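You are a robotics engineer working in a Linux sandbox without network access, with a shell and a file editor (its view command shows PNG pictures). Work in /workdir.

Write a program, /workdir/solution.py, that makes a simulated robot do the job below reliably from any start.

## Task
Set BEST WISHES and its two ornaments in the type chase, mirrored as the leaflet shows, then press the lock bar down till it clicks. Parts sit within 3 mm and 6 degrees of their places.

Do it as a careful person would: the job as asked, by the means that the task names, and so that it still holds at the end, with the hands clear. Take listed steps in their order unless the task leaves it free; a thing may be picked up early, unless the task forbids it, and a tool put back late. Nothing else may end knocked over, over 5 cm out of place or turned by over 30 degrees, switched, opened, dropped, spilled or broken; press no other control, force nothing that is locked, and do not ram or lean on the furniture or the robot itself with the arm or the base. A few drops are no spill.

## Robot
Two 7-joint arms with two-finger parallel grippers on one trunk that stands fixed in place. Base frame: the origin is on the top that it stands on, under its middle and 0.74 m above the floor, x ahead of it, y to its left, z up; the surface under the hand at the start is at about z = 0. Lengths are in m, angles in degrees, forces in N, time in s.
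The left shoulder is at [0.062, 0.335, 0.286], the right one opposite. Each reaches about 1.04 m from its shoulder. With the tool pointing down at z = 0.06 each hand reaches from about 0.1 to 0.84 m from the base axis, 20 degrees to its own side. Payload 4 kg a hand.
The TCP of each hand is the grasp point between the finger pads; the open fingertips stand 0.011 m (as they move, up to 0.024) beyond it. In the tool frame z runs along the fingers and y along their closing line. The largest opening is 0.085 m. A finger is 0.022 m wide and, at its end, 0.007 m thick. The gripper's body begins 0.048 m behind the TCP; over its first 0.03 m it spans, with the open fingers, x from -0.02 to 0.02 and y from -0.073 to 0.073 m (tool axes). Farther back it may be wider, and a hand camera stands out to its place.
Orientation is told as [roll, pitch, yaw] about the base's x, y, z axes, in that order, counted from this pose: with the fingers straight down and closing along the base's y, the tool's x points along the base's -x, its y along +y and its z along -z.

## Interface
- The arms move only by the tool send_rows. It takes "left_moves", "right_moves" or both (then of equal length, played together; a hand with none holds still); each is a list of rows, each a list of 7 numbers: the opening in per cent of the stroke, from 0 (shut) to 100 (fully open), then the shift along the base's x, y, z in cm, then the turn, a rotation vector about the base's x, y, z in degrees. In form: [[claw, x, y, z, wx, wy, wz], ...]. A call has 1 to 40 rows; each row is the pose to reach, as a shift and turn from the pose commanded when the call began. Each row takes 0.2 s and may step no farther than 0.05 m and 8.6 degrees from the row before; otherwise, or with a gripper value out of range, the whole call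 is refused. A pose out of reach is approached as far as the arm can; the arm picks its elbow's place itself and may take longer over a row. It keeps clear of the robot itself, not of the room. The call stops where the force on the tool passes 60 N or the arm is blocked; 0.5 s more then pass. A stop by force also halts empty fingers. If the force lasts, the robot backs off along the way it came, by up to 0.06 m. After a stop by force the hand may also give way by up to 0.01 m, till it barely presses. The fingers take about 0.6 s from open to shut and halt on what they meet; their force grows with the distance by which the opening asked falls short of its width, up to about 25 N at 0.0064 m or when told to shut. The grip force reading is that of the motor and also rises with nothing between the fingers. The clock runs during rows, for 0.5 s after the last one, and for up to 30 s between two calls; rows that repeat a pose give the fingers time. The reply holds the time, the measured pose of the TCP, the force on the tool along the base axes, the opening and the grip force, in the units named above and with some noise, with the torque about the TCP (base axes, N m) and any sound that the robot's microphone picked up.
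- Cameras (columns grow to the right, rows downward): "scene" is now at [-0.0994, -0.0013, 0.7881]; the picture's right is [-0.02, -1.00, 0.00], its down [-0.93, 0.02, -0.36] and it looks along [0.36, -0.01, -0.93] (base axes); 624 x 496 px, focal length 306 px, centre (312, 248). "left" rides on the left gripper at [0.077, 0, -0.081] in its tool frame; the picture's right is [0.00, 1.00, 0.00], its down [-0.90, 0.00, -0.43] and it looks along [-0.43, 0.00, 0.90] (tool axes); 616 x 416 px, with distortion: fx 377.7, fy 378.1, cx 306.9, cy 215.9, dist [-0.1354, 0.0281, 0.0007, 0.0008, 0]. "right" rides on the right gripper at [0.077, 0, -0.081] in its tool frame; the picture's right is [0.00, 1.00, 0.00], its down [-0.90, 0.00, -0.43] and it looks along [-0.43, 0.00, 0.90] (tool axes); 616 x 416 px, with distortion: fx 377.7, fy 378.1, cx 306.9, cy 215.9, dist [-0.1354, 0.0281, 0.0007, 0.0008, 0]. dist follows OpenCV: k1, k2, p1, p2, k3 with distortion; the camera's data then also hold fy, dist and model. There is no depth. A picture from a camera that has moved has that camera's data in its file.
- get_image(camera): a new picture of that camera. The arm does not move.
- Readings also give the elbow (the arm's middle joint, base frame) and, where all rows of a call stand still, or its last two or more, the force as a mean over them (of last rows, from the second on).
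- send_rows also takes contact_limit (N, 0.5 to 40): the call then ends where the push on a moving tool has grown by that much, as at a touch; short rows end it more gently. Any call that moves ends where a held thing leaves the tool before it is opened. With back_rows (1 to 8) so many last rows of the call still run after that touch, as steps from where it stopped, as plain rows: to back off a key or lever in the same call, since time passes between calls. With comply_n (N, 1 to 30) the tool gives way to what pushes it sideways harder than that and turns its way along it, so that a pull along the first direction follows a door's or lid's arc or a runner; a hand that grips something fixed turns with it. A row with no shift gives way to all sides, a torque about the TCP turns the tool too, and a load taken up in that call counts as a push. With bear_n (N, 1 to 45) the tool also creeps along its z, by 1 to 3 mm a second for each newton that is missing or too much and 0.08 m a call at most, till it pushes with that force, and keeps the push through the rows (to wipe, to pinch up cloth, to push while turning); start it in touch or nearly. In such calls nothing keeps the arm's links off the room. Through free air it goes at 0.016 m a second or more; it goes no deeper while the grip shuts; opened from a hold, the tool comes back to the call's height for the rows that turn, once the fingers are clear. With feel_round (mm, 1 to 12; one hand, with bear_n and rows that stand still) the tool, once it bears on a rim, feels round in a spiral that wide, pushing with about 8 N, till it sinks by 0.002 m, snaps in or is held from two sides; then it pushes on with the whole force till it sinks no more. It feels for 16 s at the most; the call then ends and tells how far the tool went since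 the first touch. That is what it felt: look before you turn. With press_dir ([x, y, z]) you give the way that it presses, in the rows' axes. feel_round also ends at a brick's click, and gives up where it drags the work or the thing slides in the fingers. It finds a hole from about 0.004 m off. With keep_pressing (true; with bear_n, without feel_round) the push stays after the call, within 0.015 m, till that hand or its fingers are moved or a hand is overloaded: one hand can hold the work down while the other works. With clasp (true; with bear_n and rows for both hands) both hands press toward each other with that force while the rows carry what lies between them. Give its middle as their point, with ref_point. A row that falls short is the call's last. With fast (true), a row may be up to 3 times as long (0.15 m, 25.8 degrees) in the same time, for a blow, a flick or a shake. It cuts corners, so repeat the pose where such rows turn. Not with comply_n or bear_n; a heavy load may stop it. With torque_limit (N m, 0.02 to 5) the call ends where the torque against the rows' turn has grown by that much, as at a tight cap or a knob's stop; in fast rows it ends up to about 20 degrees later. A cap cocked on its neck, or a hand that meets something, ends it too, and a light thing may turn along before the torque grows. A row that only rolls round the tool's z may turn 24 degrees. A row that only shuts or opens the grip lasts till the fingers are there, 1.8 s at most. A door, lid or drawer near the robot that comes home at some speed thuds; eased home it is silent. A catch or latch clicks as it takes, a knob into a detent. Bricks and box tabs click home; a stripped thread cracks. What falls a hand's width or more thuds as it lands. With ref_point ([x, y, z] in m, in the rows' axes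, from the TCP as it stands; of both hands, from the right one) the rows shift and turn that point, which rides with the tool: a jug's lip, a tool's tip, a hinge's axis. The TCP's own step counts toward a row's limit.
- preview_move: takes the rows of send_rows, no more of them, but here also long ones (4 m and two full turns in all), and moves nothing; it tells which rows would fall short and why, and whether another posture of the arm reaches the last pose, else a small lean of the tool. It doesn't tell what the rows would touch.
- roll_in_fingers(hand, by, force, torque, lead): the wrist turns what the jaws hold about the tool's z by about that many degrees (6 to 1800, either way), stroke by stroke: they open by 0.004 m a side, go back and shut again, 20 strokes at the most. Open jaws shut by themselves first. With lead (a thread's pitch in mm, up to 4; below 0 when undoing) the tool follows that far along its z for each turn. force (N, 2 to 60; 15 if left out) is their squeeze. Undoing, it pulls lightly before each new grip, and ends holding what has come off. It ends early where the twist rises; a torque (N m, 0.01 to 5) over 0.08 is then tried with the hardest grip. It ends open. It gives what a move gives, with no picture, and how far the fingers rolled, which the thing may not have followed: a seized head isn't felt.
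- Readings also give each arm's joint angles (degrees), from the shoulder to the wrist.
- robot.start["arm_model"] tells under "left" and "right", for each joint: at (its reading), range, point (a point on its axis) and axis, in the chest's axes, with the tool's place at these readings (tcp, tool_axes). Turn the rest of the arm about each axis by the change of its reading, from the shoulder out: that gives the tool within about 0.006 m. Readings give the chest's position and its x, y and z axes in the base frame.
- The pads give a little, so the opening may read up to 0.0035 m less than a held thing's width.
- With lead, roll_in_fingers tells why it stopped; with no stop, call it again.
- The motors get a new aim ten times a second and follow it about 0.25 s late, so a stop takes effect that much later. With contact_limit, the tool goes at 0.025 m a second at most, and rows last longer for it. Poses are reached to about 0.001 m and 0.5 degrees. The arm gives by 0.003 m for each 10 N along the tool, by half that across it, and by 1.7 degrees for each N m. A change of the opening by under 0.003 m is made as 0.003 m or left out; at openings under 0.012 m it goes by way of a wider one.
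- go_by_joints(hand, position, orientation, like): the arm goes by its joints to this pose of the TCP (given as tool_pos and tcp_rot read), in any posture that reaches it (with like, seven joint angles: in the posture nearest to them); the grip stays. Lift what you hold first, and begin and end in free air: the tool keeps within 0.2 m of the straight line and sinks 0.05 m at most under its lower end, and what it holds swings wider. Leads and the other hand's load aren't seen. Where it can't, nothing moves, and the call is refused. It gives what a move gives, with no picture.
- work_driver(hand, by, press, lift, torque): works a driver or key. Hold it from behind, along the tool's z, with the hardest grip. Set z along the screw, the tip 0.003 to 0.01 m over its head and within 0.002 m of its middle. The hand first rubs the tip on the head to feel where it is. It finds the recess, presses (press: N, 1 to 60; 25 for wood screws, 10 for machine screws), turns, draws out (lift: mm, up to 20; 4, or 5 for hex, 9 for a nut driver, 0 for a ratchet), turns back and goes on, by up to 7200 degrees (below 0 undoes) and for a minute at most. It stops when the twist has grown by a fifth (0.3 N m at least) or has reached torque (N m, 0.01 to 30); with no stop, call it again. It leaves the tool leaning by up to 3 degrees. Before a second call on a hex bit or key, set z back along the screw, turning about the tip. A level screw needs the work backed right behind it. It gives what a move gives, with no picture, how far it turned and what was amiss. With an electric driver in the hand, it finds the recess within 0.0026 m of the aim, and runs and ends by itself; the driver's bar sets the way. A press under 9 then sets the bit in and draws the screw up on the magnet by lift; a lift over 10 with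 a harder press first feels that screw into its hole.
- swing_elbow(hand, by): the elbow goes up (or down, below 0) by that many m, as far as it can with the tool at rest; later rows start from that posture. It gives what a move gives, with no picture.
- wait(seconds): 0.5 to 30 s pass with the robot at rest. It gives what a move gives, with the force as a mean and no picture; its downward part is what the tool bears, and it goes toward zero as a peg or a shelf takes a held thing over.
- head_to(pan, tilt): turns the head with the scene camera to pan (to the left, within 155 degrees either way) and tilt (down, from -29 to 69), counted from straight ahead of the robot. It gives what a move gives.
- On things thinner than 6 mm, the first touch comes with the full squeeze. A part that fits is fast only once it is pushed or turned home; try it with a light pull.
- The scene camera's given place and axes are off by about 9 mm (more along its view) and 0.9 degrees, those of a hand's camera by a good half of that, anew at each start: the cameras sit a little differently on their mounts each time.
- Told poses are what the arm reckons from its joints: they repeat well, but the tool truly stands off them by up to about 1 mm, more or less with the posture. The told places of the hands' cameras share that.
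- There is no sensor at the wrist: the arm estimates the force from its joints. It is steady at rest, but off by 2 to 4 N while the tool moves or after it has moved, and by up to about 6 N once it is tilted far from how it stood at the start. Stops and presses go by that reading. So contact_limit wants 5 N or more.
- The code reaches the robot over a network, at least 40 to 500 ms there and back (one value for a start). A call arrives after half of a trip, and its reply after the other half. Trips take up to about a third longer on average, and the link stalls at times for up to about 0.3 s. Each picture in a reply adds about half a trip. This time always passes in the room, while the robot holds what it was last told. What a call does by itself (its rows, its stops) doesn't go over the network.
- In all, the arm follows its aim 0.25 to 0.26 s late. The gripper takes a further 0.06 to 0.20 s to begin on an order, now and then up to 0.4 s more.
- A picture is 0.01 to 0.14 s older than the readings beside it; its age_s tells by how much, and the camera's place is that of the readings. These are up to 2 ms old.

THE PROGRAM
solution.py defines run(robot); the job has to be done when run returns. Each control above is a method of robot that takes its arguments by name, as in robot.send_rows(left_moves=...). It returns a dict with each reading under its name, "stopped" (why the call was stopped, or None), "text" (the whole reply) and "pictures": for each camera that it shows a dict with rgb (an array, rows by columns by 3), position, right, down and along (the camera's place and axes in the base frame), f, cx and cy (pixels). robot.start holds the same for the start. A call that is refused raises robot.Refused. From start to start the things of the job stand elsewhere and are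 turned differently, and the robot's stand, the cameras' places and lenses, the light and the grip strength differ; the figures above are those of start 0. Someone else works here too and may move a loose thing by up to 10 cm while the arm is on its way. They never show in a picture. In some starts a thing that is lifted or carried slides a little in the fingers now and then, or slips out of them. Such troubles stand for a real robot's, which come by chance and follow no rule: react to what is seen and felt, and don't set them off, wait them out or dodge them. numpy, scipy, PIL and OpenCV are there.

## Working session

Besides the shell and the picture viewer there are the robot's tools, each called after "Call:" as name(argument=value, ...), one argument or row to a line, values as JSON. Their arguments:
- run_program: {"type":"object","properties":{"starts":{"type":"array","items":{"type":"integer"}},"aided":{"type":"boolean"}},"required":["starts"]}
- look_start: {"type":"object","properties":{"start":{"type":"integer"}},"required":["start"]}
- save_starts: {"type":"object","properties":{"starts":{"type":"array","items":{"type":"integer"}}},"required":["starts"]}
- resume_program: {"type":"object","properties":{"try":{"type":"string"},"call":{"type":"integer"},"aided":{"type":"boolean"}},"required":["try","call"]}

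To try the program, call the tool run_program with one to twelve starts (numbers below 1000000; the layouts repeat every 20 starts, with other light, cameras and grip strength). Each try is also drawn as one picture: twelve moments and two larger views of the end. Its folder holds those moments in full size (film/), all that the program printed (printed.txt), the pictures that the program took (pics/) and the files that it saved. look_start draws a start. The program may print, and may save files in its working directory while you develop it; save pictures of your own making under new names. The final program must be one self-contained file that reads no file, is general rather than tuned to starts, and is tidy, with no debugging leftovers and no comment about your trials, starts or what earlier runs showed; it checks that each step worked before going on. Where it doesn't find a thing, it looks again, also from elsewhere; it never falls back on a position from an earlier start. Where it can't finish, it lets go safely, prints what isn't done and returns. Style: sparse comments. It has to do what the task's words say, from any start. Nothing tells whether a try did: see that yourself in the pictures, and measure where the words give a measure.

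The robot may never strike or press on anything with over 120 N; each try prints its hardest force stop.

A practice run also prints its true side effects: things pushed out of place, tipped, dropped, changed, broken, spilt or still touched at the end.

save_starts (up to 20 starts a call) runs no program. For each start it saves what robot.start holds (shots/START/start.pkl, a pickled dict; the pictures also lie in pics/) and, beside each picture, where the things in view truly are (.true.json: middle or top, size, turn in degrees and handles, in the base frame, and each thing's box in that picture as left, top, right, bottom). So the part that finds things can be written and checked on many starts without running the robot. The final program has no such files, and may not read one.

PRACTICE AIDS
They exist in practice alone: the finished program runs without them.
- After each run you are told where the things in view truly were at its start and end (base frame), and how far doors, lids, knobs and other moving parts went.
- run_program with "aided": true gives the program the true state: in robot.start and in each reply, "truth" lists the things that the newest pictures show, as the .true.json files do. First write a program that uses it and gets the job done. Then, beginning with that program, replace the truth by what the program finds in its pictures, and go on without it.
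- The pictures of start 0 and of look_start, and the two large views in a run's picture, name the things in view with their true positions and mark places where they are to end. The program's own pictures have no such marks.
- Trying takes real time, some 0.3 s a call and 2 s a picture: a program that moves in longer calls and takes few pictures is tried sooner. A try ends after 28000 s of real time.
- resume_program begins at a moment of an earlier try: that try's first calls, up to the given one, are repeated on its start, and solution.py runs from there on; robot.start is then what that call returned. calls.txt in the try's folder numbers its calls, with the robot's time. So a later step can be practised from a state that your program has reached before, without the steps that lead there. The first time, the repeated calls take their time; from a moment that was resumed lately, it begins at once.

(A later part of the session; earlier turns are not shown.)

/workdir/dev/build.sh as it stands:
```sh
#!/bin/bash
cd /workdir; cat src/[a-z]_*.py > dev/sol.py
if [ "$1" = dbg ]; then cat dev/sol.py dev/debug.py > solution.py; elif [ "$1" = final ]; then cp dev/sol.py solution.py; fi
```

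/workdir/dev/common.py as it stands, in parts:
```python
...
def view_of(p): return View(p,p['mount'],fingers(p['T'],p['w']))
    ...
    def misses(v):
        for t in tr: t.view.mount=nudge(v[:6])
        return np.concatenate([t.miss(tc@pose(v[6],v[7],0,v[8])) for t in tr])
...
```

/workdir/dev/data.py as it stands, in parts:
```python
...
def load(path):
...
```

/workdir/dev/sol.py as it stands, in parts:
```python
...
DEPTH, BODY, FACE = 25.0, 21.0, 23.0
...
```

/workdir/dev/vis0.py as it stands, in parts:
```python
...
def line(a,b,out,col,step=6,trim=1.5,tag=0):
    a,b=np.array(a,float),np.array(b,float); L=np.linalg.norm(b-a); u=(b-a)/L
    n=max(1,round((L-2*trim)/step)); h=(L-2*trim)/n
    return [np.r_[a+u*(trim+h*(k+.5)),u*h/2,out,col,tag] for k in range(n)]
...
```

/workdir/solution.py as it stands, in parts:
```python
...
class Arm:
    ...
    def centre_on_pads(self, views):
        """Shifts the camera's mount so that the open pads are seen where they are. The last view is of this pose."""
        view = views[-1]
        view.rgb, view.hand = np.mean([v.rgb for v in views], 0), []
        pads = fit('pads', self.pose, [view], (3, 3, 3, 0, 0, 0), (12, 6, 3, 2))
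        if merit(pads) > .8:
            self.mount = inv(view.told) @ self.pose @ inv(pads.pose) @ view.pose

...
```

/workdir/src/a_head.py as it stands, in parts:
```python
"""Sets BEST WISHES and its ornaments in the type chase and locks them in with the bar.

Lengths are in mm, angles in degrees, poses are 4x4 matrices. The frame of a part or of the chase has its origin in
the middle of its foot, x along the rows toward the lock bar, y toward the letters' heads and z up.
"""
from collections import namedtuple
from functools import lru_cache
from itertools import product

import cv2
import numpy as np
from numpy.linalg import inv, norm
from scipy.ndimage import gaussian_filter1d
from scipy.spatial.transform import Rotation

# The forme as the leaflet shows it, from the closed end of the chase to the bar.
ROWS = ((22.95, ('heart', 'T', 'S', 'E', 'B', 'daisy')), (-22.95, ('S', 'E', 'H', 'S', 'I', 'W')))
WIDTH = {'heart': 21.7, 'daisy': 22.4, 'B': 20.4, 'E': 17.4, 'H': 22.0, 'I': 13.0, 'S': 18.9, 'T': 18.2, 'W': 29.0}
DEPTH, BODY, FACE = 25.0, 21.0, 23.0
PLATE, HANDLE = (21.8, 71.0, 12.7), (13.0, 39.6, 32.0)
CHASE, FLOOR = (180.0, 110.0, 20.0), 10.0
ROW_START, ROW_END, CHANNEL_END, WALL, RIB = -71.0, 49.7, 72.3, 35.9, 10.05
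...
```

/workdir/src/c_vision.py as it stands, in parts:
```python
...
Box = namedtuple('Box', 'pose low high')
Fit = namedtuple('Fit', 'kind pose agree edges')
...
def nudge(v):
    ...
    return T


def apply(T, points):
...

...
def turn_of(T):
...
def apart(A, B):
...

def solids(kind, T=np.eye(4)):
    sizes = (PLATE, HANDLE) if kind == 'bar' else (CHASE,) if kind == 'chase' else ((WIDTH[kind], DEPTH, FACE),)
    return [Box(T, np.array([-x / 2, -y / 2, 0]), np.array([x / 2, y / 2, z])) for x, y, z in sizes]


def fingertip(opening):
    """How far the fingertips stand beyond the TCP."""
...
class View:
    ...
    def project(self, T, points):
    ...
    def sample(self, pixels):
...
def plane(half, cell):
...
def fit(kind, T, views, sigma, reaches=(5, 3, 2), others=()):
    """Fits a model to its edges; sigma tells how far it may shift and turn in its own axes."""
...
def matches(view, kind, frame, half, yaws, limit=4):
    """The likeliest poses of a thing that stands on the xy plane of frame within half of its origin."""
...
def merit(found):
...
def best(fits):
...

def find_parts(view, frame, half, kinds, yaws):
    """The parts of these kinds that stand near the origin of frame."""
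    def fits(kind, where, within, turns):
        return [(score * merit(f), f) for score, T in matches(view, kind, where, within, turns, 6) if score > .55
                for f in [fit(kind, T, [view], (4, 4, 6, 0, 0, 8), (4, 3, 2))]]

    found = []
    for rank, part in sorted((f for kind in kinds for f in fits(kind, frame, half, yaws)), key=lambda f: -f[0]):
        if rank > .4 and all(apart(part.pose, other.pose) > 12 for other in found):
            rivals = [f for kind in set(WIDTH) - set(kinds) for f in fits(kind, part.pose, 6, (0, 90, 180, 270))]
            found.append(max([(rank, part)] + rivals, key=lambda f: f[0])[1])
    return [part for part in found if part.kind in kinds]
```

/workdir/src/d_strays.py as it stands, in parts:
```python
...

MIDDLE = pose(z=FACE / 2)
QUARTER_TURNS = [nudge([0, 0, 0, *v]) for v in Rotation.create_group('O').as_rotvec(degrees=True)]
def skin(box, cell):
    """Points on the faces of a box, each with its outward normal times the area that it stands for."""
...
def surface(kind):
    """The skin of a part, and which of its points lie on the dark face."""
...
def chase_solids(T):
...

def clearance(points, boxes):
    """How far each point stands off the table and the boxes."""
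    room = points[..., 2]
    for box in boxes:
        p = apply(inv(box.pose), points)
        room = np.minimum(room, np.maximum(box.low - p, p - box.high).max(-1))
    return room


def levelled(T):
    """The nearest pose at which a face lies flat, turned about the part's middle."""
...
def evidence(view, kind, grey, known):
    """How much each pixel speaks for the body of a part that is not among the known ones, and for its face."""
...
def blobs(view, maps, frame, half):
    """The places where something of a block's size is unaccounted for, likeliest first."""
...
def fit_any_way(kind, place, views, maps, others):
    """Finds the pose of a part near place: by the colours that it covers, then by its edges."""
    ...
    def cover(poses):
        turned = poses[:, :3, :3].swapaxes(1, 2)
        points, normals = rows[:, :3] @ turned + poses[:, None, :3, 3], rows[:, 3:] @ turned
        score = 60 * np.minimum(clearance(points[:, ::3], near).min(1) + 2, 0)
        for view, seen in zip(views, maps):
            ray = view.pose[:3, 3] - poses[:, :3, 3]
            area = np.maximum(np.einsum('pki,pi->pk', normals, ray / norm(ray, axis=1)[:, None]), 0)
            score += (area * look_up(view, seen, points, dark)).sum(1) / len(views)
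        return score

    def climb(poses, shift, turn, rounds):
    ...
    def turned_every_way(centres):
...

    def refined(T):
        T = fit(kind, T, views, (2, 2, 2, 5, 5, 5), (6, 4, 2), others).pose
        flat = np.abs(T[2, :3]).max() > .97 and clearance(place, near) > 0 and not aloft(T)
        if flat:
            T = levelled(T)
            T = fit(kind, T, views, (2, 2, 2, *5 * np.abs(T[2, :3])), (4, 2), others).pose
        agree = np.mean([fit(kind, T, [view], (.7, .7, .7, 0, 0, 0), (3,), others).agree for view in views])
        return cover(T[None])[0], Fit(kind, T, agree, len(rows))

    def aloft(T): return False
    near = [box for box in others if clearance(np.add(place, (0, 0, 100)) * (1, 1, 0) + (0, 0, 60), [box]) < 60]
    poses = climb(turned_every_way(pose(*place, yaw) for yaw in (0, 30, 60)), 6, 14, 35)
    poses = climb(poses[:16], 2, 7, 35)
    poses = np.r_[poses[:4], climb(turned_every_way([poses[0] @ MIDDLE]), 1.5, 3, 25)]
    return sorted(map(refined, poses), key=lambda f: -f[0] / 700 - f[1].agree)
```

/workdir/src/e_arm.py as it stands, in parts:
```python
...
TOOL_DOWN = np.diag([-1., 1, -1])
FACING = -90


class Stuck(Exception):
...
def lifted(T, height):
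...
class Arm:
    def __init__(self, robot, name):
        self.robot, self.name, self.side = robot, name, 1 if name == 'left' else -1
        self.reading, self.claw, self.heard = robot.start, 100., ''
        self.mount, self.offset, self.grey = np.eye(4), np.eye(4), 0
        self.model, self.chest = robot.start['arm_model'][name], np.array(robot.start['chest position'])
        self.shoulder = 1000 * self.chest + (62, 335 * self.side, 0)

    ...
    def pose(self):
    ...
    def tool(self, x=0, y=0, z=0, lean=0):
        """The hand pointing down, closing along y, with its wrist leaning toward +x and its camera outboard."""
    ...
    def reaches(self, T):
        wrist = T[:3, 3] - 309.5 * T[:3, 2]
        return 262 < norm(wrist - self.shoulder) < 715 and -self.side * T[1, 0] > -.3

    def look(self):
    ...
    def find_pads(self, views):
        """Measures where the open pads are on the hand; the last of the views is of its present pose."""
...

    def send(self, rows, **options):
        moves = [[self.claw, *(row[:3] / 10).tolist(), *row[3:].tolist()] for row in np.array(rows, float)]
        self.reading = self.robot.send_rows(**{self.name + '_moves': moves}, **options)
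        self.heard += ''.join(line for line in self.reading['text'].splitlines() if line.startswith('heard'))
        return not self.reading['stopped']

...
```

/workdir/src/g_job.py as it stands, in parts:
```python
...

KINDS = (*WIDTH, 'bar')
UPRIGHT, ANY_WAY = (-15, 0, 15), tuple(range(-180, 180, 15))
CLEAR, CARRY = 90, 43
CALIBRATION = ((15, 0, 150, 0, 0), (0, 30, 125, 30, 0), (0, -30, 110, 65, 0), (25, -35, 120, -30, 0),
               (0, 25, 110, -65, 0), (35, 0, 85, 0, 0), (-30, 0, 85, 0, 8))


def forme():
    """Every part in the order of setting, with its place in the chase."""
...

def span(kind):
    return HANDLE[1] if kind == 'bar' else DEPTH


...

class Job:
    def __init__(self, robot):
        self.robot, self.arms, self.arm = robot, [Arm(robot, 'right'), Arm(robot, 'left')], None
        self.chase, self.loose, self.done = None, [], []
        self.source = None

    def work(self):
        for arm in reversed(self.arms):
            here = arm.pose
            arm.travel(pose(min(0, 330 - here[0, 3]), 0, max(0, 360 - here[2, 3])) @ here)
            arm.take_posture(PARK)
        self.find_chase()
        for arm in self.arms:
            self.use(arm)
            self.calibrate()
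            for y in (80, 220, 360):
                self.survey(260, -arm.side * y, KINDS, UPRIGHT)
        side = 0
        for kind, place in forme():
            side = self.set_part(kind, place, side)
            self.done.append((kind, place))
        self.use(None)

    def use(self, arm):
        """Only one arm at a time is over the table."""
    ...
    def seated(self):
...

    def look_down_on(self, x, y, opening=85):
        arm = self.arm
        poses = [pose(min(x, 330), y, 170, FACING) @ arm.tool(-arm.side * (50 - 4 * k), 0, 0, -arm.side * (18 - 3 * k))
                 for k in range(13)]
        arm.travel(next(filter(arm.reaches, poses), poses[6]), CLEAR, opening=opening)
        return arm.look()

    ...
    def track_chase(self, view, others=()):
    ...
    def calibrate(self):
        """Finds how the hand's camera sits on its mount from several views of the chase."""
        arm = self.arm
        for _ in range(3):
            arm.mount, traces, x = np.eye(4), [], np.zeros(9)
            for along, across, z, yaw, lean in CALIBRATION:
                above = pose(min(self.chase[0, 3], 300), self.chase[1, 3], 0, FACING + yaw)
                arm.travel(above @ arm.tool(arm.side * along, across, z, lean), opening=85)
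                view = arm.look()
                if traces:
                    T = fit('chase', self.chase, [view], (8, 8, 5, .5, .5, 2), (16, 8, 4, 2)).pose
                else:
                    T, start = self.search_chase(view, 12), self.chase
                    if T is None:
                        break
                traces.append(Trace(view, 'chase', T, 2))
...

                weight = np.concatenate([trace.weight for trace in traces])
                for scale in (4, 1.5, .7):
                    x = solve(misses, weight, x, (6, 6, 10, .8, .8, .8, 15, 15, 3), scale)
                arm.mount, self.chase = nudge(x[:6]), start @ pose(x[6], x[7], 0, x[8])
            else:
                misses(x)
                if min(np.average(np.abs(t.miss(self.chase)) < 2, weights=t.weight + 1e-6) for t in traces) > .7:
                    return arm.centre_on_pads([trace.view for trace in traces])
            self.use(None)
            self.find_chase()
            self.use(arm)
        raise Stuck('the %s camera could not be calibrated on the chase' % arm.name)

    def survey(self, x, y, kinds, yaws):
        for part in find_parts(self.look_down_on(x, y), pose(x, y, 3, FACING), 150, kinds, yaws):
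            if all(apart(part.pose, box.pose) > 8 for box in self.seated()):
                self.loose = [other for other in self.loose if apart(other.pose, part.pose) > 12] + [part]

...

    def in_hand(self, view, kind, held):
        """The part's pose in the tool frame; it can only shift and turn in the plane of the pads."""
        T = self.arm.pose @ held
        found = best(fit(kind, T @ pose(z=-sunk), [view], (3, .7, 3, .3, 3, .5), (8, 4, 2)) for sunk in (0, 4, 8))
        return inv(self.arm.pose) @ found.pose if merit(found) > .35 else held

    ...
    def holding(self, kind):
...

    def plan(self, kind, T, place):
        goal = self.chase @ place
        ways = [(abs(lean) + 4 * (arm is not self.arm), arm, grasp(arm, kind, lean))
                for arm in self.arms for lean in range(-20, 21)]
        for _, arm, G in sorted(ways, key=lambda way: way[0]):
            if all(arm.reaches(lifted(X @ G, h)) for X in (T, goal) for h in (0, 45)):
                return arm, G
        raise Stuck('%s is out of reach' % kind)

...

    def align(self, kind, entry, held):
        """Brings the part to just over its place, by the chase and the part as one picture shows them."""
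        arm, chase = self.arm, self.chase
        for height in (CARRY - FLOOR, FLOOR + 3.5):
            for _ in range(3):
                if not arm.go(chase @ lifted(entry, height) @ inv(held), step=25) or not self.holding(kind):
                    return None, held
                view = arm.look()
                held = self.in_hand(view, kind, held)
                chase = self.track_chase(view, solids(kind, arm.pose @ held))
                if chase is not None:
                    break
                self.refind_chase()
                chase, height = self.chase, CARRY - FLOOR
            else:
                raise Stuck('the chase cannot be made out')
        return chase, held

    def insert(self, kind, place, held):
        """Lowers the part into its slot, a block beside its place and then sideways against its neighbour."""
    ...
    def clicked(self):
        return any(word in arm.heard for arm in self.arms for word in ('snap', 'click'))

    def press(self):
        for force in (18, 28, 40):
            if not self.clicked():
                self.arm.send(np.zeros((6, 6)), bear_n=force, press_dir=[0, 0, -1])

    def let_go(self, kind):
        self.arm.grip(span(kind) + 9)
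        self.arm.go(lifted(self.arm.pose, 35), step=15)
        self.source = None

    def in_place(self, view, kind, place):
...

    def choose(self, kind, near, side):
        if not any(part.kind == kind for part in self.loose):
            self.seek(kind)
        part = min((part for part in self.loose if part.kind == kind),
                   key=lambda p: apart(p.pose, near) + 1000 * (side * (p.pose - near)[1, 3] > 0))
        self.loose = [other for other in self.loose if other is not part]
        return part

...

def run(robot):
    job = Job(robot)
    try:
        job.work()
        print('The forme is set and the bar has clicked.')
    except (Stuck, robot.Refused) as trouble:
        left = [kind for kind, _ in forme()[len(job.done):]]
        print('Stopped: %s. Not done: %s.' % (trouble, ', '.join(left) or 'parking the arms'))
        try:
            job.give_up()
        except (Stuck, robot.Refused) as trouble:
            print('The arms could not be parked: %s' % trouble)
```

```bash
cd /workdir && python - <<'E'
p='src/d_strays.py'; s=open(p).read()
a=s.index("    def refined(T):")
s=s[:a]+'''    def refined(T):
        T = fit(kind, T, views, (2, 2, 2, 5, 5, 5), (6, 4, 2), others).pose
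        if np.abs(T[2, :3]).max() > .97 and clearance(apply(T, rows[:, :3]), near).min() > 1.5 - lowest(kind, T):
            T = levelled(T)
            T = fit(kind, T, views, (2, 2, 2, *5 * np.abs(T[2, :3])), (4, 2), others).pose
        agree = np.mean([fit(kind, T, [view], (.7, .7, .7, 0, 0, 0), (3,), others).agree for view in views])
        return cover(T[None])[0] / 400 + agree, Fit(kind, T, agree, len(rows))

    near = nearby(others, place, 50)
    poses = climb(turned_every_way(pose(*place, yaw) for yaw in (0, 30, 60)), 6, 14, 35)
    poses = climb(poses[:16], 2, 7, 35)
    poses = np.r_[poses[:4], climb(turned_every_way([poses[0] @ MIDDLE]), 1.5, 3, 25)]
    return max(map(refined, poses), key=lambda found: found[0])
'''
s=s.replace("""        if np.abs(T[2, :3]).max() > .97 and clearance(apply(T, rows[:, :3]), near).min() > 1.5 - lowest(kind, T):
""","""        if np.abs(T[2, :3]).max() > .995 or np.abs(T[2, :3]).max() > .97 and not nearby(near, T[:3, 3], 20):
""")
s=s.replace('''def clearance(points, boxes):
    """How far each point stands off the table and the boxes."""
    room = points[..., 2]
    for box in boxes:
        p = apply(inv(box.pose), points)
        room = np.minimum(room, np.maximum(box.low - p, p - box.high).max(-1))
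    return room
''','''def distance(points, box):
    p = apply(inv(box.pose), points)
    return np.maximum(box.low - p, p - box.high).max(-1)


def clearance(points, boxes, floor=0):
    return np.min([points[..., 2] - floor] + [distance(points, box) for box in boxes], axis=(0, -1))


def nearby(boxes, point, within):
    return [box for box in boxes if distance(point, box) < within]


def lowest(kind, T):
    return apply(T, surface(kind)[0][:, :3])[:, 2].min()
''')
s=s.replace("clearance(points[:, ::3], near).min(1) + 2","clearance(points[:, ::3], near) + 2")
open(p,'w').write(s)

p='src/e_arm.py'; s=open(p).read()
a=s.index("    def send(")
s=s[:a]+'''    def moves(self, poses):
        start = self.told
        return {self.name + '_moves': [[self.claw, *((T - start)[:3, 3] / 10).tolist(), *turn_of(T @ inv(start)).tolist()]
                                       for T in np.array(poses) @ inv(self.offset)]}

    def can_follow(self, *waypoints):
        return 'short' not in self.robot.preview_move(**self.moves(waypoints))['text']

    def send(self, poses, **options):
        self.reading = self.robot.send_rows(**self.moves(poses), **options)
        self.heard += ''.join(line for line in self.reading['text'].splitlines() if line.startswith('heard'))
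        return not self.reading['stopped']

    def go(self, *waypoints, step=40, opening=None, **options):
        """Moves along straight lines through the waypoints; tells whether nothing stopped the hand."""
        if opening is not None:
            self.claw = min(100., opening / .85)
        path = [self.pose]
        for T in waypoints:
            last = path[-1]
            way = np.r_[apply(inv(last), T[:3, 3]), turn_of(inv(last) @ T)]
            count = int(max(norm(way[:3]) / step, norm(way[3:]) / 7.5)) + 1
            path += [last @ nudge(way * k / count) for k in range(1, count + 1)]
        parts = [path[first:first + 39] for first in range(1, len(path), 39)]
        return all(self.send(part + part[-1:], **options) for part in parts)

    def route(self, T, height):
        """Rises, crosses over no lower than height and comes down on T."""
        return [lifted(X, height - X[2, 3]) for X in (self.pose, T) if X[2, 3] < height - 2] + [T]

    def travel(self, T, height=CLEAR, **options):
        return self.go(*self.route(T, height), **options)

    def grip(self, opening):
        self.claw = min(100., opening / .85)
        self.send([self.pose])
'''
s=s.replace("FACING = -90\n","FACING, CLEAR = -90, 90\n")
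s=s.replace("np.eye(4), np.eye(4), 0\n","np.eye(4), np.eye(4), np.ones(3)\n")
s=s.replace("return 262 < norm(wrist - self.shoulder) < 715 and -self.side * T[1, 0] > -.3","return 262 < norm(wrist - self.shoulder) < 715 and wrist[0] < 375 and -self.side * T[1, 0] > -.3")
open(p,'w').write(s)
E
cat > src/f_grasps.py <<'E'


# ---- ways to hold a part ----

# grasp is the hand in the part's frame; rest is where the hand puts the part down, None if it goes into the chase.
Way = namedtuple('Way', 'arm grasp span opening rest')
SYMMETRIC = ('H', 'I', 'daisy', 'bar')
LEANS = range(-50, 51, 10)
TRAY_RIM = 13.5


def span(kind):
    return HANDLE[1] if kind == 'bar' else DEPTH


def setting_grasp(arm, kind, lean):
    """Clear of the chase's top and of the neighbour in the row."""
    s, c = np.sin(np.radians(lean)), np.cos(np.radians(lean))
    if kind == 'bar':
        x, z = 2.5, PLATE[2] + 2.5
    else:
        x, z = max(0, 13 - WIDTH[kind] / 2), CHASE[2] - FLOOR + 1.5
    tip = fingertip(span(kind))
    return arm.tool(x + max(0, -12 * s) + tip * s, 0, z + 11 * abs(s) + tip * c, lean)


@lru_cache(None)
def hand_points(width, slack):
    """Points on the fingers as they close on width, on the gripper's body and on the camera."""
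    tip, inner = fingertip(width), (width + slack) / 2
    boxes = (((-11, width / 2, tip - 38), (11, inner + 7.5, tip), 6),
             ((-14, inner + 7, tip - 50), (14, inner + 20, tip - 17), 12),
             ((-20, 0, -78), (20, 73, -40), 16), ((-40, 0, -160), (40, 50, -78), 22),
             ((50, 0, -110), (100, 25, -68), 16))
    half = np.concatenate([skin(Box(None, np.array(a), np.array(b)), cell)[:, :3] for a, b, cell in boxes])
    return np.r_[half, half * (1, -1, 1)]


def best_opening(hand, width, obstacles, floor=0):
    """The room that the fingers have between the part and other things, and the opening that gives it."""
    return max((min(slack / 2, clearance(apply(hand, hand_points(width, slack)), obstacles, floor)), width + slack)
               for slack in (16, 11, 8, 5) if width + slack < 85)


def any_grasps(part, obstacles, on_bare_mat):
    """Grasps across any side of the part from above, each with its cost, its span and its opening."""
    boxes, T, pad = solids(part.kind), part.pose, plane(10, 2).reshape(-1, 3)[:, (0, 2, 1)]
    floor = np.clip(lowest(part.kind, T), 0, 4)
    for box, turn, lean in product(boxes, QUARTER_TURNS, range(-40, 50, 10)):
        axes = pose(*(box.low + box.high) / 2) @ turn @ pose(pitch=lean)
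        if (T @ axes)[2, 2] > -.6:
            continue
        width = round(np.abs(axes[:3, 1]) @ (box.high - box.low), 1)
        others, options = obstacles + [other._replace(pose=T) for other in boxes if other is not box], []
        for along, depth in product((0, -6, 6), (4, 0, -4, -8)):
            tip = axes @ pose(along, 0, depth)
            area, G = 4 * (distance(apply(tip, pad - (0, 0, 11)), box) < 0).sum(), tip @ pose(z=-fingertip(width))
            low = apply(T @ tip, [(-11, 0, 0), (11, 0, 0)])[:, 2].min()
            if area >= 50 and low > floor + 1.5:
                room, opening = best_opening(T @ G, width, others, floor)
                risk = 50 * max(0, 3 - room) + (0 if on_bare_mat else 15 * max(0, TRAY_RIM - low))
                if room > .8:
                    options.append((risk + max(0, 200 - area) / 5 + abs(along), G, width, opening))
        if options:
            yield min(options, key=lambda option: option[0])


def awkwardness(kind, T):
    """How far a part that lies flat is from standing upright and facing the way of the chase."""
    if T[2, 2] < .5:
        return 100 * (1 - T[2, 2]) + 40 * (1 - np.abs(T[0, :2]).max()) + 60
    facing = abs(T[0, 1]) if kind in SYMMETRIC else T[0, 1]
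    return 50 * (1 - facing)


def rests(arm, kind, G):
    """Ways to turn the hand so that the part settles on a face, each with its cost."""
    for lean in LEANS:
        hand = arm.tool(lean=lean)
        X = hand @ inv(G)
        flat, tilt = levelled(X), np.degrees(np.arccos(min(1, np.abs(X[2, :3]).max())))
        if tilt < 20.5:
            hand = pose(*-(X @ MIDDLE)[:2, 3], -lowest(kind, X)) @ hand
            for yaw in range(-90, 91, 15):
                turn = pose(yaw=FACING + yaw)
                yield awkwardness(kind, turn @ flat) + tilt + abs(lean) / 5 + abs(yaw) / 8, turn @ hand
E
python - <<'E'
p='/workdir/src/g_job.py'; s=open(p).read()
a=s.index("def span(kind)"); b=s.index("class Job")
s=s[:a]+s[b:]
s=s.replace("CLEAR, CARRY = 90, 43\n","CARRY = 43\n")
s=s.replace("""               (0, 25, 110, -65, 0), (35, 0, 85, 0, 0), (-30, 0, 85, 0, 8))
""","""               (0, 25, 110, -65, 0), (35, 0, 85, 0, 0), (-30, 0, 85, 0, 8))
ALL_ROUND = ((-65, 25, 0), (0, 25, 0), (65, 25, 0), (0, -110, -28))
""")
s=s.replace("""        self.chase, self.loose, self.done = None, [], []
        self.source = None
""","""        self.chase, self.loose, self.done, self.homes = None, [], [], []
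        self.source, self.misses = None, []
""")
s=s.replace("arm.travel(pose(min(0, 330 - here[0, 3]), 0, max(0, 360 - here[2, 3])) @ here)","arm.go(pose(min(0, 330 - here[0, 3]), 0, max(0, 360 - here[2, 3])) @ here)")
s=s.replace("""                self.survey(260, -arm.side * y, KINDS, UPRIGHT)
""","""                self.survey(self.look_down_on(260, -arm.side * y), 260, -arm.side * y, UPRIGHT)
        self.homes = [part.pose[:2, 3] for part in self.loose]
""")
s=s.replace("""    def look_down_on(self""","""    def known(self):
        return self.seated() + [box for part in self.loose for box in solids(part.kind, part.pose)]

    def obstacles(self):
        return self.known() + chase_solids(self.chase)

    def look_down_on(self""")
s=s.replace("poses[6]), CLEAR, opening=opening)","poses[6]), opening=opening)")
s=s.replace("arm.travel(above @ arm.tool(arm.side * along, across, z, lean), opening=85)","arm.go(above @ arm.tool(arm.side * along, across, z, lean), opening=85)")
s=s.replace("""                    return arm.centre_on_pads([trace.view for trace in traces])
""","""                    arm.grey = np.median(view.sample(view.project(self.chase, plane(45, 5) + (0, 0, 15))), (0, 1))
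                    return arm.find_pads([trace.view for trace in traces])
""")
a=s.index("    def survey("); b=s.index("    def in_hand(")
s=s[:a]+'''    def survey(self, view, x, y, yaws):
        """Notes the upright parts in the view; gives those that were not known."""
        new = []
        for part in find_parts(view, pose(x, y, 3, FACING), 150, yaws):
            if all(apart(part.pose, box.pose) > 8 for box in self.seated()):
                others = [other for other in self.loose if apart(other.pose, part.pose) > 12]
                if len(others) == len(self.loose):
                    new.append(part)
                self.loose = others + [part]
        return new

    def take_arm_for(self, x, y):
        def reaches(arm):
            return arm.reaches(pose(x, y, 0, FACING) @ arm.tool(arm.side * 25, 0, CLEAR))

        self.use(max(self.arms, key=lambda arm: (reaches(arm), arm is self.arm)))

    def examine(self, kind, place):
        """Looks at a place from all round and tells how the part lies there."""
        self.take_arm_for(*place[:2])
        arm, views = self.arm, []
        for yaw, along, lean in ALL_ROUND:
            over = pose(min(place[0], 315), place[1], 0, FACING + yaw)
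            T = over @ arm.tool(arm.side * along, 0, CLEAR, arm.side * lean)
            if arm.reaches(T) and arm.travel(T, opening=85):
                views.append(arm.look())
        if len(views) > 1:
            self.track_chase(views[1])
            maps = [evidence(view, kind, arm.grey, self.known()) for view in views]
            score, part = fit_any_way(kind, place, views, maps, self.obstacles())
            if score > 1.15 and part.agree > .65:
                return part

    def seek(self, kind, near):
        """Looks for a part whose place is not known: round near, then all over the table."""
        grid = sorted(product((130, 270), range(-420, 421, 120)), key=lambda p: norm(p - near[:2, 3]))
        tried = []
        for x, y in [near[:2, 3], *grid]:
            self.take_arm_for(x, y)
            view, grey = self.look_down_on(x, y), self.arm.grey
            new = self.survey(view, x, y, ANY_WAY)
            unsure = [part for part in new if part.agree < .85 or part.pose[2, 3] > 8]
            self.loose = [part for part in self.loose if all(part is not other for other in unsure)]
            for part in new:
                if part.kind == kind and all(part is not other for other in unsure):
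                    self.loose = [other for other in self.loose if other is not part]
                    return part
            places = [(part.pose @ MIDDLE)[:3, 3] for part in unsure if part.kind == kind]
            places += list(blobs(view, evidence(view, kind, grey, self.known()), pose(x, y, 15), 130))
            for place in places:
                if place[0] < 375 and all(norm((place - other)[:2]) > 20 for other in tried):
                    tried.append(place)
                    part = self.examine(kind, place)
                    if part:
                        return part
        raise Stuck('%s is not to be found' % kind)

'''+s[b:]
a=s.index("    def plan("); b=s.index("    def align(")
s=s[:a]+'''    def missed(self, hand):
        return sum(norm((hand - T)[:3, 3]) < 20 and norm(turn_of(inv(T) @ hand)) < 25 for T in self.misses)

    def straight_ways(self, part, place):
        """Grasps with which the part can go right into the chase, the most upright for each arm."""
        kind, T, ways = part.kind, part.pose, []
        for arm in self.arms if T[2, 2] > .9 else ():
            for lean in sorted(range(-20, 21), key=abs):
                G = setting_grasp(arm, kind, lean)
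                if all(arm.reaches(lifted(X @ G, h)) for X in (T, self.chase @ place) for h in (0, 45)):
                    room, opening = best_opening(T @ G, span(kind), self.obstacles())
                    if room > 1.2 and self.missed(T @ G) < 2:
                        ways.append((abs(lean) + 4 * (arm is not self.arm), Way(arm, G, span(kind), opening, None)))
                    break
        return [way for _, way in sorted(ways, key=lambda way: way[0])]

    def bare_mat(self, x, y):
        """How far it is from a place between the trays to the nearest thing."""
        to_trays = [norm(np.subtract(home, (x, y))) - 45 for home in self.homes]
        return min([distance((x, y, 10), box) for box in self.obstacles()] + to_trays)

    def roundabout_ways(self, part):
        """Grasps with which the part can be put down on the bare mat, lying better than it does."""
        ys, spots = [home[1] for home in self.homes], []
        for x, y in sorted(product((130, 180, 230, 280), np.arange(min(ys), max(ys), 15)), key=lambda p: -self.bare_mat(*p)):
            if self.bare_mat(x, y) > 38 and all(norm(np.subtract(spot, (x, y))) > 45 for spot in spots):
                spots.append((x, y))
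        T, obstacles, ways = part.pose, self.obstacles(), {arm: [] for arm in self.arms}
        near, on_bare_mat = nearby(obstacles, T[:3, 3], 130), self.bare_mat(*T[:2, 3]) > 20
        for (cost, G, width, opening), arm in product(any_grasps(part, near, on_bare_mat), self.arms):
            if not all(arm.reaches(X) for X in (T @ G, T @ G @ pose(z=-26), lifted(T @ G, 70))):
                continue
            cost += 80 * self.missed(T @ G) + 30 * (arm is not self.arm) + 20 * (1 + (T @ G)[2, 2])
            ends = ((cost + more + 2 * k, pose(*spot) @ hand) for more, hand in rests(arm, part.kind, G)
                    for k, spot in enumerate(spots))
            ends = (end for end in sorted(ends, key=lambda end: end[0])
                    if arm.reaches(end[1]) and arm.reaches(lifted(end[1], 70))
                    and clearance(apply(end[1], hand_points(width, 9)), obstacles) > 2)
            ways[arm] += [(total, Way(arm, G, width, opening, rest)) for total, rest in islice(ends, 2)]
        ranked = sorted((sorted(found, key=lambda way: way[0]) for found in ways.values() if found), key=lambda f: f[0][0])
        return [way for found in ranked for _, way in found[:15]]

    def plan(self, part, place):
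        for way in self.straight_ways(part, place):
            self.use(way.arm)
            hand = part.pose @ way.grasp
            if way.arm.can_follow(lifted(hand, 45), hand, self.chase @ place @ way.grasp):
                return way
        for way in self.roundabout_ways(part):
            self.use(way.arm)
            hand = part.pose @ way.grasp
            if way.arm.can_follow(*way.arm.route(hand @ pose(z=-26), CLEAR), hand, lifted(hand, 70),
                                  lifted(way.rest, 70), way.rest):
                return way
        raise Stuck('%s cannot be reached' % part.kind)

    def pick(self, part, way):
        """Grips the part and lifts it; gives its pose in the tool frame."""
        kind, T, arm, G = part.kind, part.pose, way.arm, way.grasp
        for _ in range(3):
            arm.travel(T @ G @ pose(z=-26), opening=way.opening)
            view = arm.look()
            seen = best(fit(kind, X, [view], (3, 3, 3, *5 * np.abs(T[2, :3])), (5, 3, 2), self.obstacles())
                        for X in [T] + [X for _, X in matches(view, kind, T, 12, UPRIGHT, 1)])
            if merit(seen) < .5:
                if way.rest is None:
                    return None
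                break
            shift, T = apart(T, seen.pose), seen.pose
            if shift < 4:
                break
        arm.go(T @ G @ pose(z=-20))
        arm.go(T @ G, step=4, contact_limit=8)
        if (inv(arm.pose) @ T @ G)[2, 3] < 4:
            arm.grip(0)
        if not (self.holding(kind) if way.rest is None else 8 < arm.opening < min(way.span + 5, way.opening - 2)):
            self.misses.append(T @ G)
            self.let_go(way.opening)
            return None
        self.source, held = arm.pose, inv(arm.pose) @ T
        held[:3, 3] += (0, -held[1, 3] + inv(G)[1, 3], 0)
        arm.go(lifted(arm.pose, max(CARRY - T[2, 3], 15) if way.rest is None else 70), step=15)
        return held

    def put_down(self, hand):
        arm = self.arm
        if arm.opening > 8 and arm.go(lifted(hand, 70), lifted(hand, 12), step=25):
            arm.go(lifted(hand, -2), step=3, contact_limit=6)

'''+s[b:]
s=s.replace("self.arm.send(np.zeros((6, 6)), bear_n","self.arm.send([self.arm.pose] * 6, bear_n")
s=s.replace('''    def let_go(self, kind):
        self.arm.grip(span(kind) + 9)
        self.arm.go(lifted(self.arm.pose, 35), step=15)
''','''    def let_go(self, opening):
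        self.arm.grip(opening)
        self.arm.go(self.arm.pose @ pose(z=-35), step=15)
''')
a=s.index("    def choose("); b=s.index("def run(")
s=s[:a]+'''    def is_set(self, kind, place):
        """Checks from where the hand is and, in doubt, from higher up."""
        if kind == 'bar' and not self.clicked():
            return False
        return (self.in_place(self.arm.look(), kind, place)
                or self.in_place(self.look_down_on(*(self.chase @ place)[:2, 3]), kind, place) or kind == 'bar')

    def choose(self, kind, side):
        """Of equal blocks it takes the nearest, from the two sides of the chase in turn."""
        parts = [part for part in self.loose if part.kind == kind]
        if not parts:
            return self.seek(kind, self.chase)
        part = min(parts, key=lambda p: apart(p.pose, self.chase) + 1000 * (side * (p.pose - self.chase)[1, 3] > 0))
        self.loose = [other for other in self.loose if other is not part]
        return part

    def set_part(self, part, place):
        kind, self.misses = part.kind, []
        for _ in range(12):
            way = self.plan(part, place)
            held, last = self.pick(part, way), part.pose
            if held is not None:
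                self.arm.heard = ''
                if way.rest is None:
                    inserted = self.holding(kind) and self.insert(kind, place, held)
                else:
                    inserted = self.put_down(way.rest)
                last = self.arm.pose @ held
                self.let_go(way.span + 9)
                if inserted and self.is_set(kind, place):
                    return
            part = self.seek(kind, last)
        raise Stuck('%s could not be set' % kind)

    def give_up(self):
        """Puts back what the hand holds and clears the table."""
        arm = self.arm
        if self.source is not None and arm.opening > 5:
            arm.go(lifted(arm.pose, 40))
            self.put_down(self.source)
            self.let_go(arm.opening + 9)
        self.use(None)


'''+s[b:]
s=s.replace("""            side = self.set_part(kind, place, side)
""","""            part = self.choose(kind, side)
            side = np.sign((part.pose - self.chase)[1, 3])
            self.set_part(part, place)
""")
s=s.replace("return any(word in arm.heard for arm in self.arms for word in ('snap', 'click'))","return 'snap' in self.arm.heard or 'click' in self.arm.heard")
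s=s.replace("KINDS = (*WIDTH, 'bar')\n","")
open(p,'w').write(s)

p='/workdir/src/c_vision.py'; s=open(p).read()
a=s.index("def find_parts")
s=s[:a]+'''def find_parts(view, frame, half, yaws):
    """The upright parts that stand near the origin of frame."""
    fits = [(score * merit(f), f) for kind in KINDS for score, T in matches(view, kind, frame, half, yaws, 6)
            if score > .55 for f in [fit(kind, T, [view], (4, 4, 6, 0, 0, 8), (4, 3, 2))]]
    found = []
    for rank, part in sorted(fits, key=lambda f: -f[0]):
        if rank > .4 and all(apart(part.pose, other.pose) > 12 for other in found):
            found.append(part._replace(pose=facing(part.kind, part.pose)))
    return found
'''
s=s.replace('''def solids(kind''','''def facing(kind, T):
    """Of the two poses of a part that is the same turned round, the one that faces away from the robot."""
    return T @ pose(yaw=180) if kind in SYMMETRIC and T[0, 1] < 0 else T


def solids(kind''')
open(p,'w').write(s)
p='/workdir/src/a_head.py'; s=open(p).read()
s=s.replace("import product","import islice, product").replace("DEPTH, BODY","KINDS, SYMMETRIC = (*WIDTH, 'bar'), ('H', 'I', 'daisy', 'bar')\nDEPTH, BODY")
open(p,'w').write(s)
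p='/workdir/src/f_grasps.py'; s=open(p).read()
s=s.replace("SYMMETRIC = ('H', 'I', 'daisy', 'bar')\n","").replace("""    facing = abs(T[0, 1]) if kind in SYMMETRIC else T[0, 1]
    return 50 * (1 - facing)""","""    return 50 * (1 - facing(kind, T)[0, 1])""")
open(p,'w').write(s)
p='/workdir/src/d_strays.py'; s=open(p).read()
s=s.replace("Fit(kind, T, agree, len(rows))","Fit(kind, facing(kind, T), agree, len(rows))")
open(p,'w').write(s)
E
dev/build.sh; cat > dev/t12.py <<'E'
import sys,glob; sys.path.insert(0,'dev')
from common import *
def tilt(T): return np.degrees(np.arccos(np.clip(T[2,2],-1,1)))
class R: start=pickle.load(open('shots/0/start.pkl','rb'))
def desc(w,T):
    h=T@w.grasp; f=lambda h:'yaw %.0f lean %.0f'%(np.degrees(np.arctan2(h[0,0],-w.arm.side*h[1,0])),np.degrees(np.arccos(-h[2,2]))*np.sign(h[2,0]+1e-6))
    if w.rest is None: return 'direct %s op %.0f'%(w.arm.name[0],w.opening)
    X=w.rest@inv(w.grasp)
    return '%s[%s sp%.0f op%.0f -> %s at %.0f,%.0f tilt %.0f]'%(w.arm.name[0],f(h),w.span,w.opening,f(w.rest),*X[:2,3],tilt(X))
for s in eval(sys.argv[1]):
    C=pickle.load(open(f'dev/cases{s}.pkl','rb'))
    st=pickle.load(open(f'shots/{s}/start.pkl','rb'))
    for c in C:
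        cen=np.array(c['truth']['centre'])*1e3; kind=c['kind']
        if any(norm(cen[:2]-T[:2,3])<5 for k,T in c['known']) or (s,kind)==(10,'S'): continue
        j=Job(R); j.arm=j.arms[0]; j.chase=c['chase']; j.loose=[Fit(k,T,1,99) for k,T in c['known']]
        y0=c['chase'][1,3]-140; y0=round(y0/50)*50
        j.homes=[np.array([x,y+y0]) for x in (205,275) for y in (-125,-180,-230,303,357,411)]
        V=[view_of(c['shots'][k]) for k in (1,2,3,4)]; M=[evidence(v,kind,c['grey'],j.known()) for v in V]
        sc,part=fit_any_way(kind,np.r_[cen[:2],15],V,M,j.obstacles()); out=[]; t0=time.time()
        head='%d %s %.2f/%.2f tilt %.0f/%d'%(s,kind,sc,part.agree,tilt(part.pose),c['truth']['tilt'])
        place=[p for k,p in forme() if k==kind][-1]
        for n in range(5):
            W=j.straight_ways(part,place) or j.roundabout_ways(part)
            if not W: out.append('NONE'); break
            w=W[0]; out.append(desc(w,part.pose)); j.arm=w.arm
            if w.rest is None: break
            X=levelled(w.rest@inv(w.grasp)); X=lifted(X,-lowest(kind,X)); part=Fit(kind,facing(kind,X),1,99)
        print(head,*out,'%.0fs'%(time.time()-t0))
E
python dev/t12.py "(0,3,10,14)"
```

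```text
0 B 2.01/0.91 tilt 0/0 direct r op 30 0s
0 daisy 2.63/0.95 tilt 90/90 l[yaw 2 lean -30 sp25 op41 -> yaw -15 lean 50 at 281,-18 tilt 10] direct l op 41 1s
0 E 1.78/0.90 tilt 180/0 r[yaw 90 lean 50 sp17 op33 -> yaw -0 lean -30 at 130,-9 tilt 100] l[yaw 0 lean -40 sp17 op33 -> yaw -60 lean 50 at 130,-20 tilt 0] direct r op 41 5s
0 H 2.30/0.88 tilt 90/90 l[yaw -46 lean -40 sp22 op38 -> yaw 75 lean 50 at 130,-20 tilt 0] direct r op 41 1s
0 W 2.44/0.83 tilt 90/90 r[yaw 7 lean -30 sp25 op36 -> yaw -0 lean 50 at 130,248 tilt 10] direct r op 41 1s
0 bar 4.30/0.90 tilt 0/0 direct l op 56 0s
3 E 1.50/0.84 tilt 0/0 direct r op 41 0s
3 B 1.93/0.83 tilt 90/90 l[yaw -18 lean 30 sp25 op41 -> yaw 90 lean -40 at 134,-55 tilt 20] direct l op 41 2s
3 daisy 2.56/0.95 tilt 90/90 r[yaw -48 lean 10 sp25 op41 -> yaw -0 lean 10 at 130,16 tilt 90] l[yaw 0 lean -40 sp25 op41 -> yaw 0 lean 50 at 280,-70 tilt 0] direct l op 41 3s
3 E 2.38/0.91 tilt 90/90 r[yaw 28 lean -30 sp25 op41 -> yaw -15 lean 50 at 281,-72 tilt 10] direct r op 41 1s
3 H 2.37/0.98 tilt 0/0 direct l op 41 0s
3 I 2.03/0.81 tilt 90/90 r[yaw 18 lean 50 sp25 op41 -> yaw -0 lean -40 at 130,-55 tilt 0] direct r op 41 1s
3 W 2.59/0.97 tilt 0/0 r[yaw 43 lean nan sp29 op45 -> yaw -75 lean 0 at 130,-55 tilt 0] direct r op 41 1s
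3 bar 4.04/0.87 tilt 0/0 direct l op 56 0s
10 B 1.44/0.81 tilt 0/0 direct r op 33 0s
10 daisy 2.73/0.94 tilt 180/180 r[yaw -13 lean -40 sp22 op38 -> yaw -0 lean 50 at 130,224 tilt 90] r[yaw -0 lean -20 sp22 op38 -> yaw 75 lean 50 at 126,-21 tilt 20] direct r op 41 4s
10 E 1.66/0.52 tilt 90/57 r[yaw -8 lean 0 sp25 op41 -> yaw -0 lean 0 at 130,-9 tilt 90] l[yaw 0 lean -30 sp25 op36 -> yaw -15 lean 50 at 281,-18 tilt 10] direct r op 41 2s
10 H 2.40/0.99 tilt 36/35 r[yaw -70 lean -6 sp22 op38 -> yaw 75 lean 30 at 130,-20 tilt 0] direct r op 41 2s
10 I 2.05/0.78 tilt 90/90 r[yaw 14 lean -10 sp25 op33 -> yaw -0 lean -10 at 130,-8 tilt 90] l[yaw 0 lean -20 sp25 op41 -> yaw -15 lean 50 at 281,-16 tilt 20] direct l op 41 1s
10 W 2.63/0.85 tilt 90/90 r[yaw 1 lean -30 sp29 op45 -> yaw -75 lean 50 at 132,-21 tilt 10] direct r op 41 1s
10 bar 3.27/0.83 tilt 0/0 direct r op 56 0s
14 E 2.10/0.81 tilt 90/90 l[yaw -6 lean 30 sp25 op41 -> yaw 90 lean -40 at 134,-20 tilt 20] direct r op 41 1s
14 B 2.78/1.00 tilt 161/160 r[yaw 94 lean 31 sp20 op28 -> yaw -0 lean -40 at 130,-9 tilt 90] l[yaw 0 lean -40 sp20 op36 -> yaw -60 lean 50 at 130,-20 tilt 0] direct l op 41 4s
14 daisy 2.31/0.97 tilt 0/0 direct r op 41 0s
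14 S 1.69/0.87 tilt 90/90 l[yaw -32 lean 30 sp19 op35 -> yaw 75 lean -40 at 134,-21 tilt 20] direct r op 41 1s
14 E 2.30/0.87 tilt 90/90 l[yaw -80 lean -30 sp25 op41 -> yaw -15 lean 50 at 281,-18 tilt 10] direct r op 41 1s
14 H 2.68/0.98 tilt 90/90 l[yaw -19 lean -30 sp25 op41 -> yaw -15 lean 50 at 281,-18 tilt 10] direct r op 41 1s
14 I 1.95/0.89 tilt 90/90 r[yaw 51 lean 50 sp25 op41 -> yaw -0 lean -40 at 130,-20 tilt 0] direct r op 41 1s
14 W 2.54/1.00 tilt 0/0 direct r op 41 0s
14 bar 4.00/0.95 tilt 0/0 direct r op 56 0s/workdir/dev/t12.py:6: RuntimeWarning: invalid value encountered in arccos
  h=T@w.grasp; f=lambda h:'yaw %.0f lean %.0f'%(np.degrees(np.arctan2(h[0,0],-w.arm.side*h[1,0])),np.degrees(np.arccos(-h[2,2]))*np.sign(h[2,0]+1e-6))
```

```bash
cd /workdir && python - <<'E'
p='src/d_strays.py'; s=open(p).read()
a=s.index("    near = nearby(others, place, 50)")
s=s[:a]+'''    near = nearby(others, place, 50)
    poses = climb(turned_every_way(pose(*place[:2], z, yaw) for z in (13, 30) for yaw in (0, 30, 60)), 6, 14, 35)
    found = [refined(T) for T in climb(poses[:24], 2, 7, 40)[:6]]
    for _ in range(2):
        leader = max(found, key=lambda f: f[0])[1]
        found += [refined(T) for T in climb(turned_every_way([leader.pose @ MIDDLE]), 1.2, 2, 20)[:16]]
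    return max(found, key=lambda f: f[0])
'''
s=s.replace("MIDDLE = pose(z=FACE / 2)","MIDDLE = pose(z=BODY / 2)")
open(p,'w').write(s)
p='src/g_job.py'; s=open(p).read()
s=s.replace("held[:3, 3] += (0, -held[1, 3] + inv(G)[1, 3], 0)","held[1, 3] = inv(G)[1, 3]")
open(p,'w').write(s)
E
dev/build.sh; cat > dev/t13.py <<'E'
import sys,glob; sys.path.insert(0,'dev')
from common import *
def tilt(T): return np.degrees(np.arccos(np.clip(T[2,2],-1,1)))
rng=np.random.default_rng(1)
for s in eval(sys.argv[1]):
    C=pickle.load(open(f'dev/cases{s}.pkl','rb')); prev=[]
    for c in C:
        cen=np.array(c['truth']['centre'])*1e3; kind=c['kind']
        if any(norm(cen[:2]-T[:2,3])<5 for k,T in c['known']) or (s,kind)==(10,'S'): continue
        known=[b for k,T in c['known']+prev for b in solids(k,T)]
        V=[view_of(c['shots'][k]) for k in (1,2,3,4)]; M=[evidence(v,kind,c['grey'],known) for v in V]; out=[]; t0=time.time(); P=[]
        for n in range(3):
            sc,part=fit_any_way(kind,np.r_[cen[:2]+rng.normal(0,5,2),15],V,M,known+chase_solids(c['chase'])); P.append(part.pose)
            d=inv(P[0])@part.pose
            out.append('%.2f/%.2f t%.0f%s'%(sc,part.agree,tilt(part.pose),'' if abs(d[0,0])>.98 and d[2,2]>.98 else ' DIFF'))
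        prev.append((kind,part.pose))
        print(s,kind,c['truth']['tilt'],*out,'%.0fs'%((time.time()-t0)/3),sep=' | ',flush=True)
E
export OMP_NUM_THREADS=1; python dev/t13.py "(0,3)" > /tmp/a.txt & python dev/t13.py "(10,14)" > /tmp/b.txt; wait; cat /tmp/a.txt /tmp/b.txt
```

```text
0 | B | 0 | 2.01/0.91 t0 | 2.01/0.91 t0 | 2.01/0.91 t0 | 4s
0 | daisy | 90 | 2.63/0.95 t90 | 2.63/0.95 t90 | 2.63/0.95 t90 | 3s
0 | E | 0 | 2.00/0.93 t0 | 2.00/0.93 t0 | 2.00/0.93 t0 | 3s
0 | H | 90 | 2.30/0.88 t90 | 2.30/0.88 t90 | 2.30/0.88 t90 | 3s
0 | W | 90 | 2.44/0.83 t90 | 2.44/0.83 t90 | 2.44/0.83 t90 | 3s
0 | bar | 0 | 4.30/0.90 t0 | 4.30/0.90 t0 | 4.30/0.90 t0 | 3s
3 | E | 0 | 1.50/0.84 t0 | 1.50/0.84 t0 | 1.50/0.84 t0 | 2s
3 | B | 90 | 1.93/0.83 t90 | 1.93/0.83 t90 | 1.94/0.83 t90 | 2s
3 | daisy | 90 | 2.56/0.95 t90 | 2.56/0.95 t90 | 2.56/0.95 t90 | 3s
3 | E | 90 | 2.38/0.91 t90 | 2.38/0.91 t90 | 2.38/0.91 t90 | 3s
3 | H | 0 | 2.37/0.98 t0 | 2.37/0.98 t0 | 2.37/0.98 t0 | 3s
3 | I | 90 | 2.03/0.77 t90 | 2.03/0.81 t90 DIFF | 2.03/0.77 t90 | 2s
3 | W | 0 | 2.59/0.97 t0 | 2.59/0.97 t0 | 2.59/0.97 t0 | 3s
3 | bar | 0 | 4.04/0.87 t0 | 4.04/0.87 t0 | 4.04/0.87 t0 | 4s
10 | B | 0 | 1.43/0.81 t0 | 1.44/0.81 t0 | 1.43/0.81 t0 | 3s
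10 | daisy | 180 | 2.73/0.94 t180 | 2.73/0.94 t180 | 2.73/0.94 t180 | 3s
10 | E | 57 | 2.20/0.87 t56 | 2.22/0.88 t56 | 2.21/0.87 t56 | 2s
10 | H | 35 | 2.40/0.98 t36 | 2.41/0.99 t36 | 2.41/0.99 t36 | 3s
10 | I | 90 | 2.05/0.78 t90 | 2.05/0.78 t90 | 2.05/0.78 t90 | 2s
10 | W | 90 | 2.63/0.85 t90 | 2.63/0.85 t90 | 2.63/0.85 t90 | 3s
10 | bar | 0 | 2.31/0.53 t12 | 2.27/0.92 t0 DIFF | 2.26/0.92 t0 DIFF | 3s
14 | E | 90 | 2.10/0.81 t90 | 2.10/0.81 t90 | 2.09/0.81 t90 | 3s
14 | B | 160 | 2.76/1.00 t161 | 2.77/1.00 t162 | 2.78/1.00 t161 | 2s
14 | daisy | 0 | 2.31/0.97 t0 | 2.31/0.97 t0 | 2.31/0.97 t0 | 3s
14 | S | 90 | 1.69/0.87 t90 | 1.69/0.87 t90 | 1.70/0.87 t90 | 3s
14 | E | 90 | 2.30/0.87 t90 | 2.30/0.87 t90 | 2.30/0.87 t90 | 3s
14 | H | 90 | 2.68/0.98 t90 | 2.67/0.98 t90 | 2.67/0.98 t90 | 3s
14 | I | 90 | 1.95/0.89 t90 | 1.95/0.89 t90 | 1.95/0.89 t90 | 3s
14 | W | 0 | 2.54/1.00 t0 | 2.54/1.00 t0 | 2.54/1.00 t0 | 3s
14 | bar | 0 | 4.00/0.95 t0 | 4.00/0.95 t0 | 4.00/0.95 t0 | 4s
```

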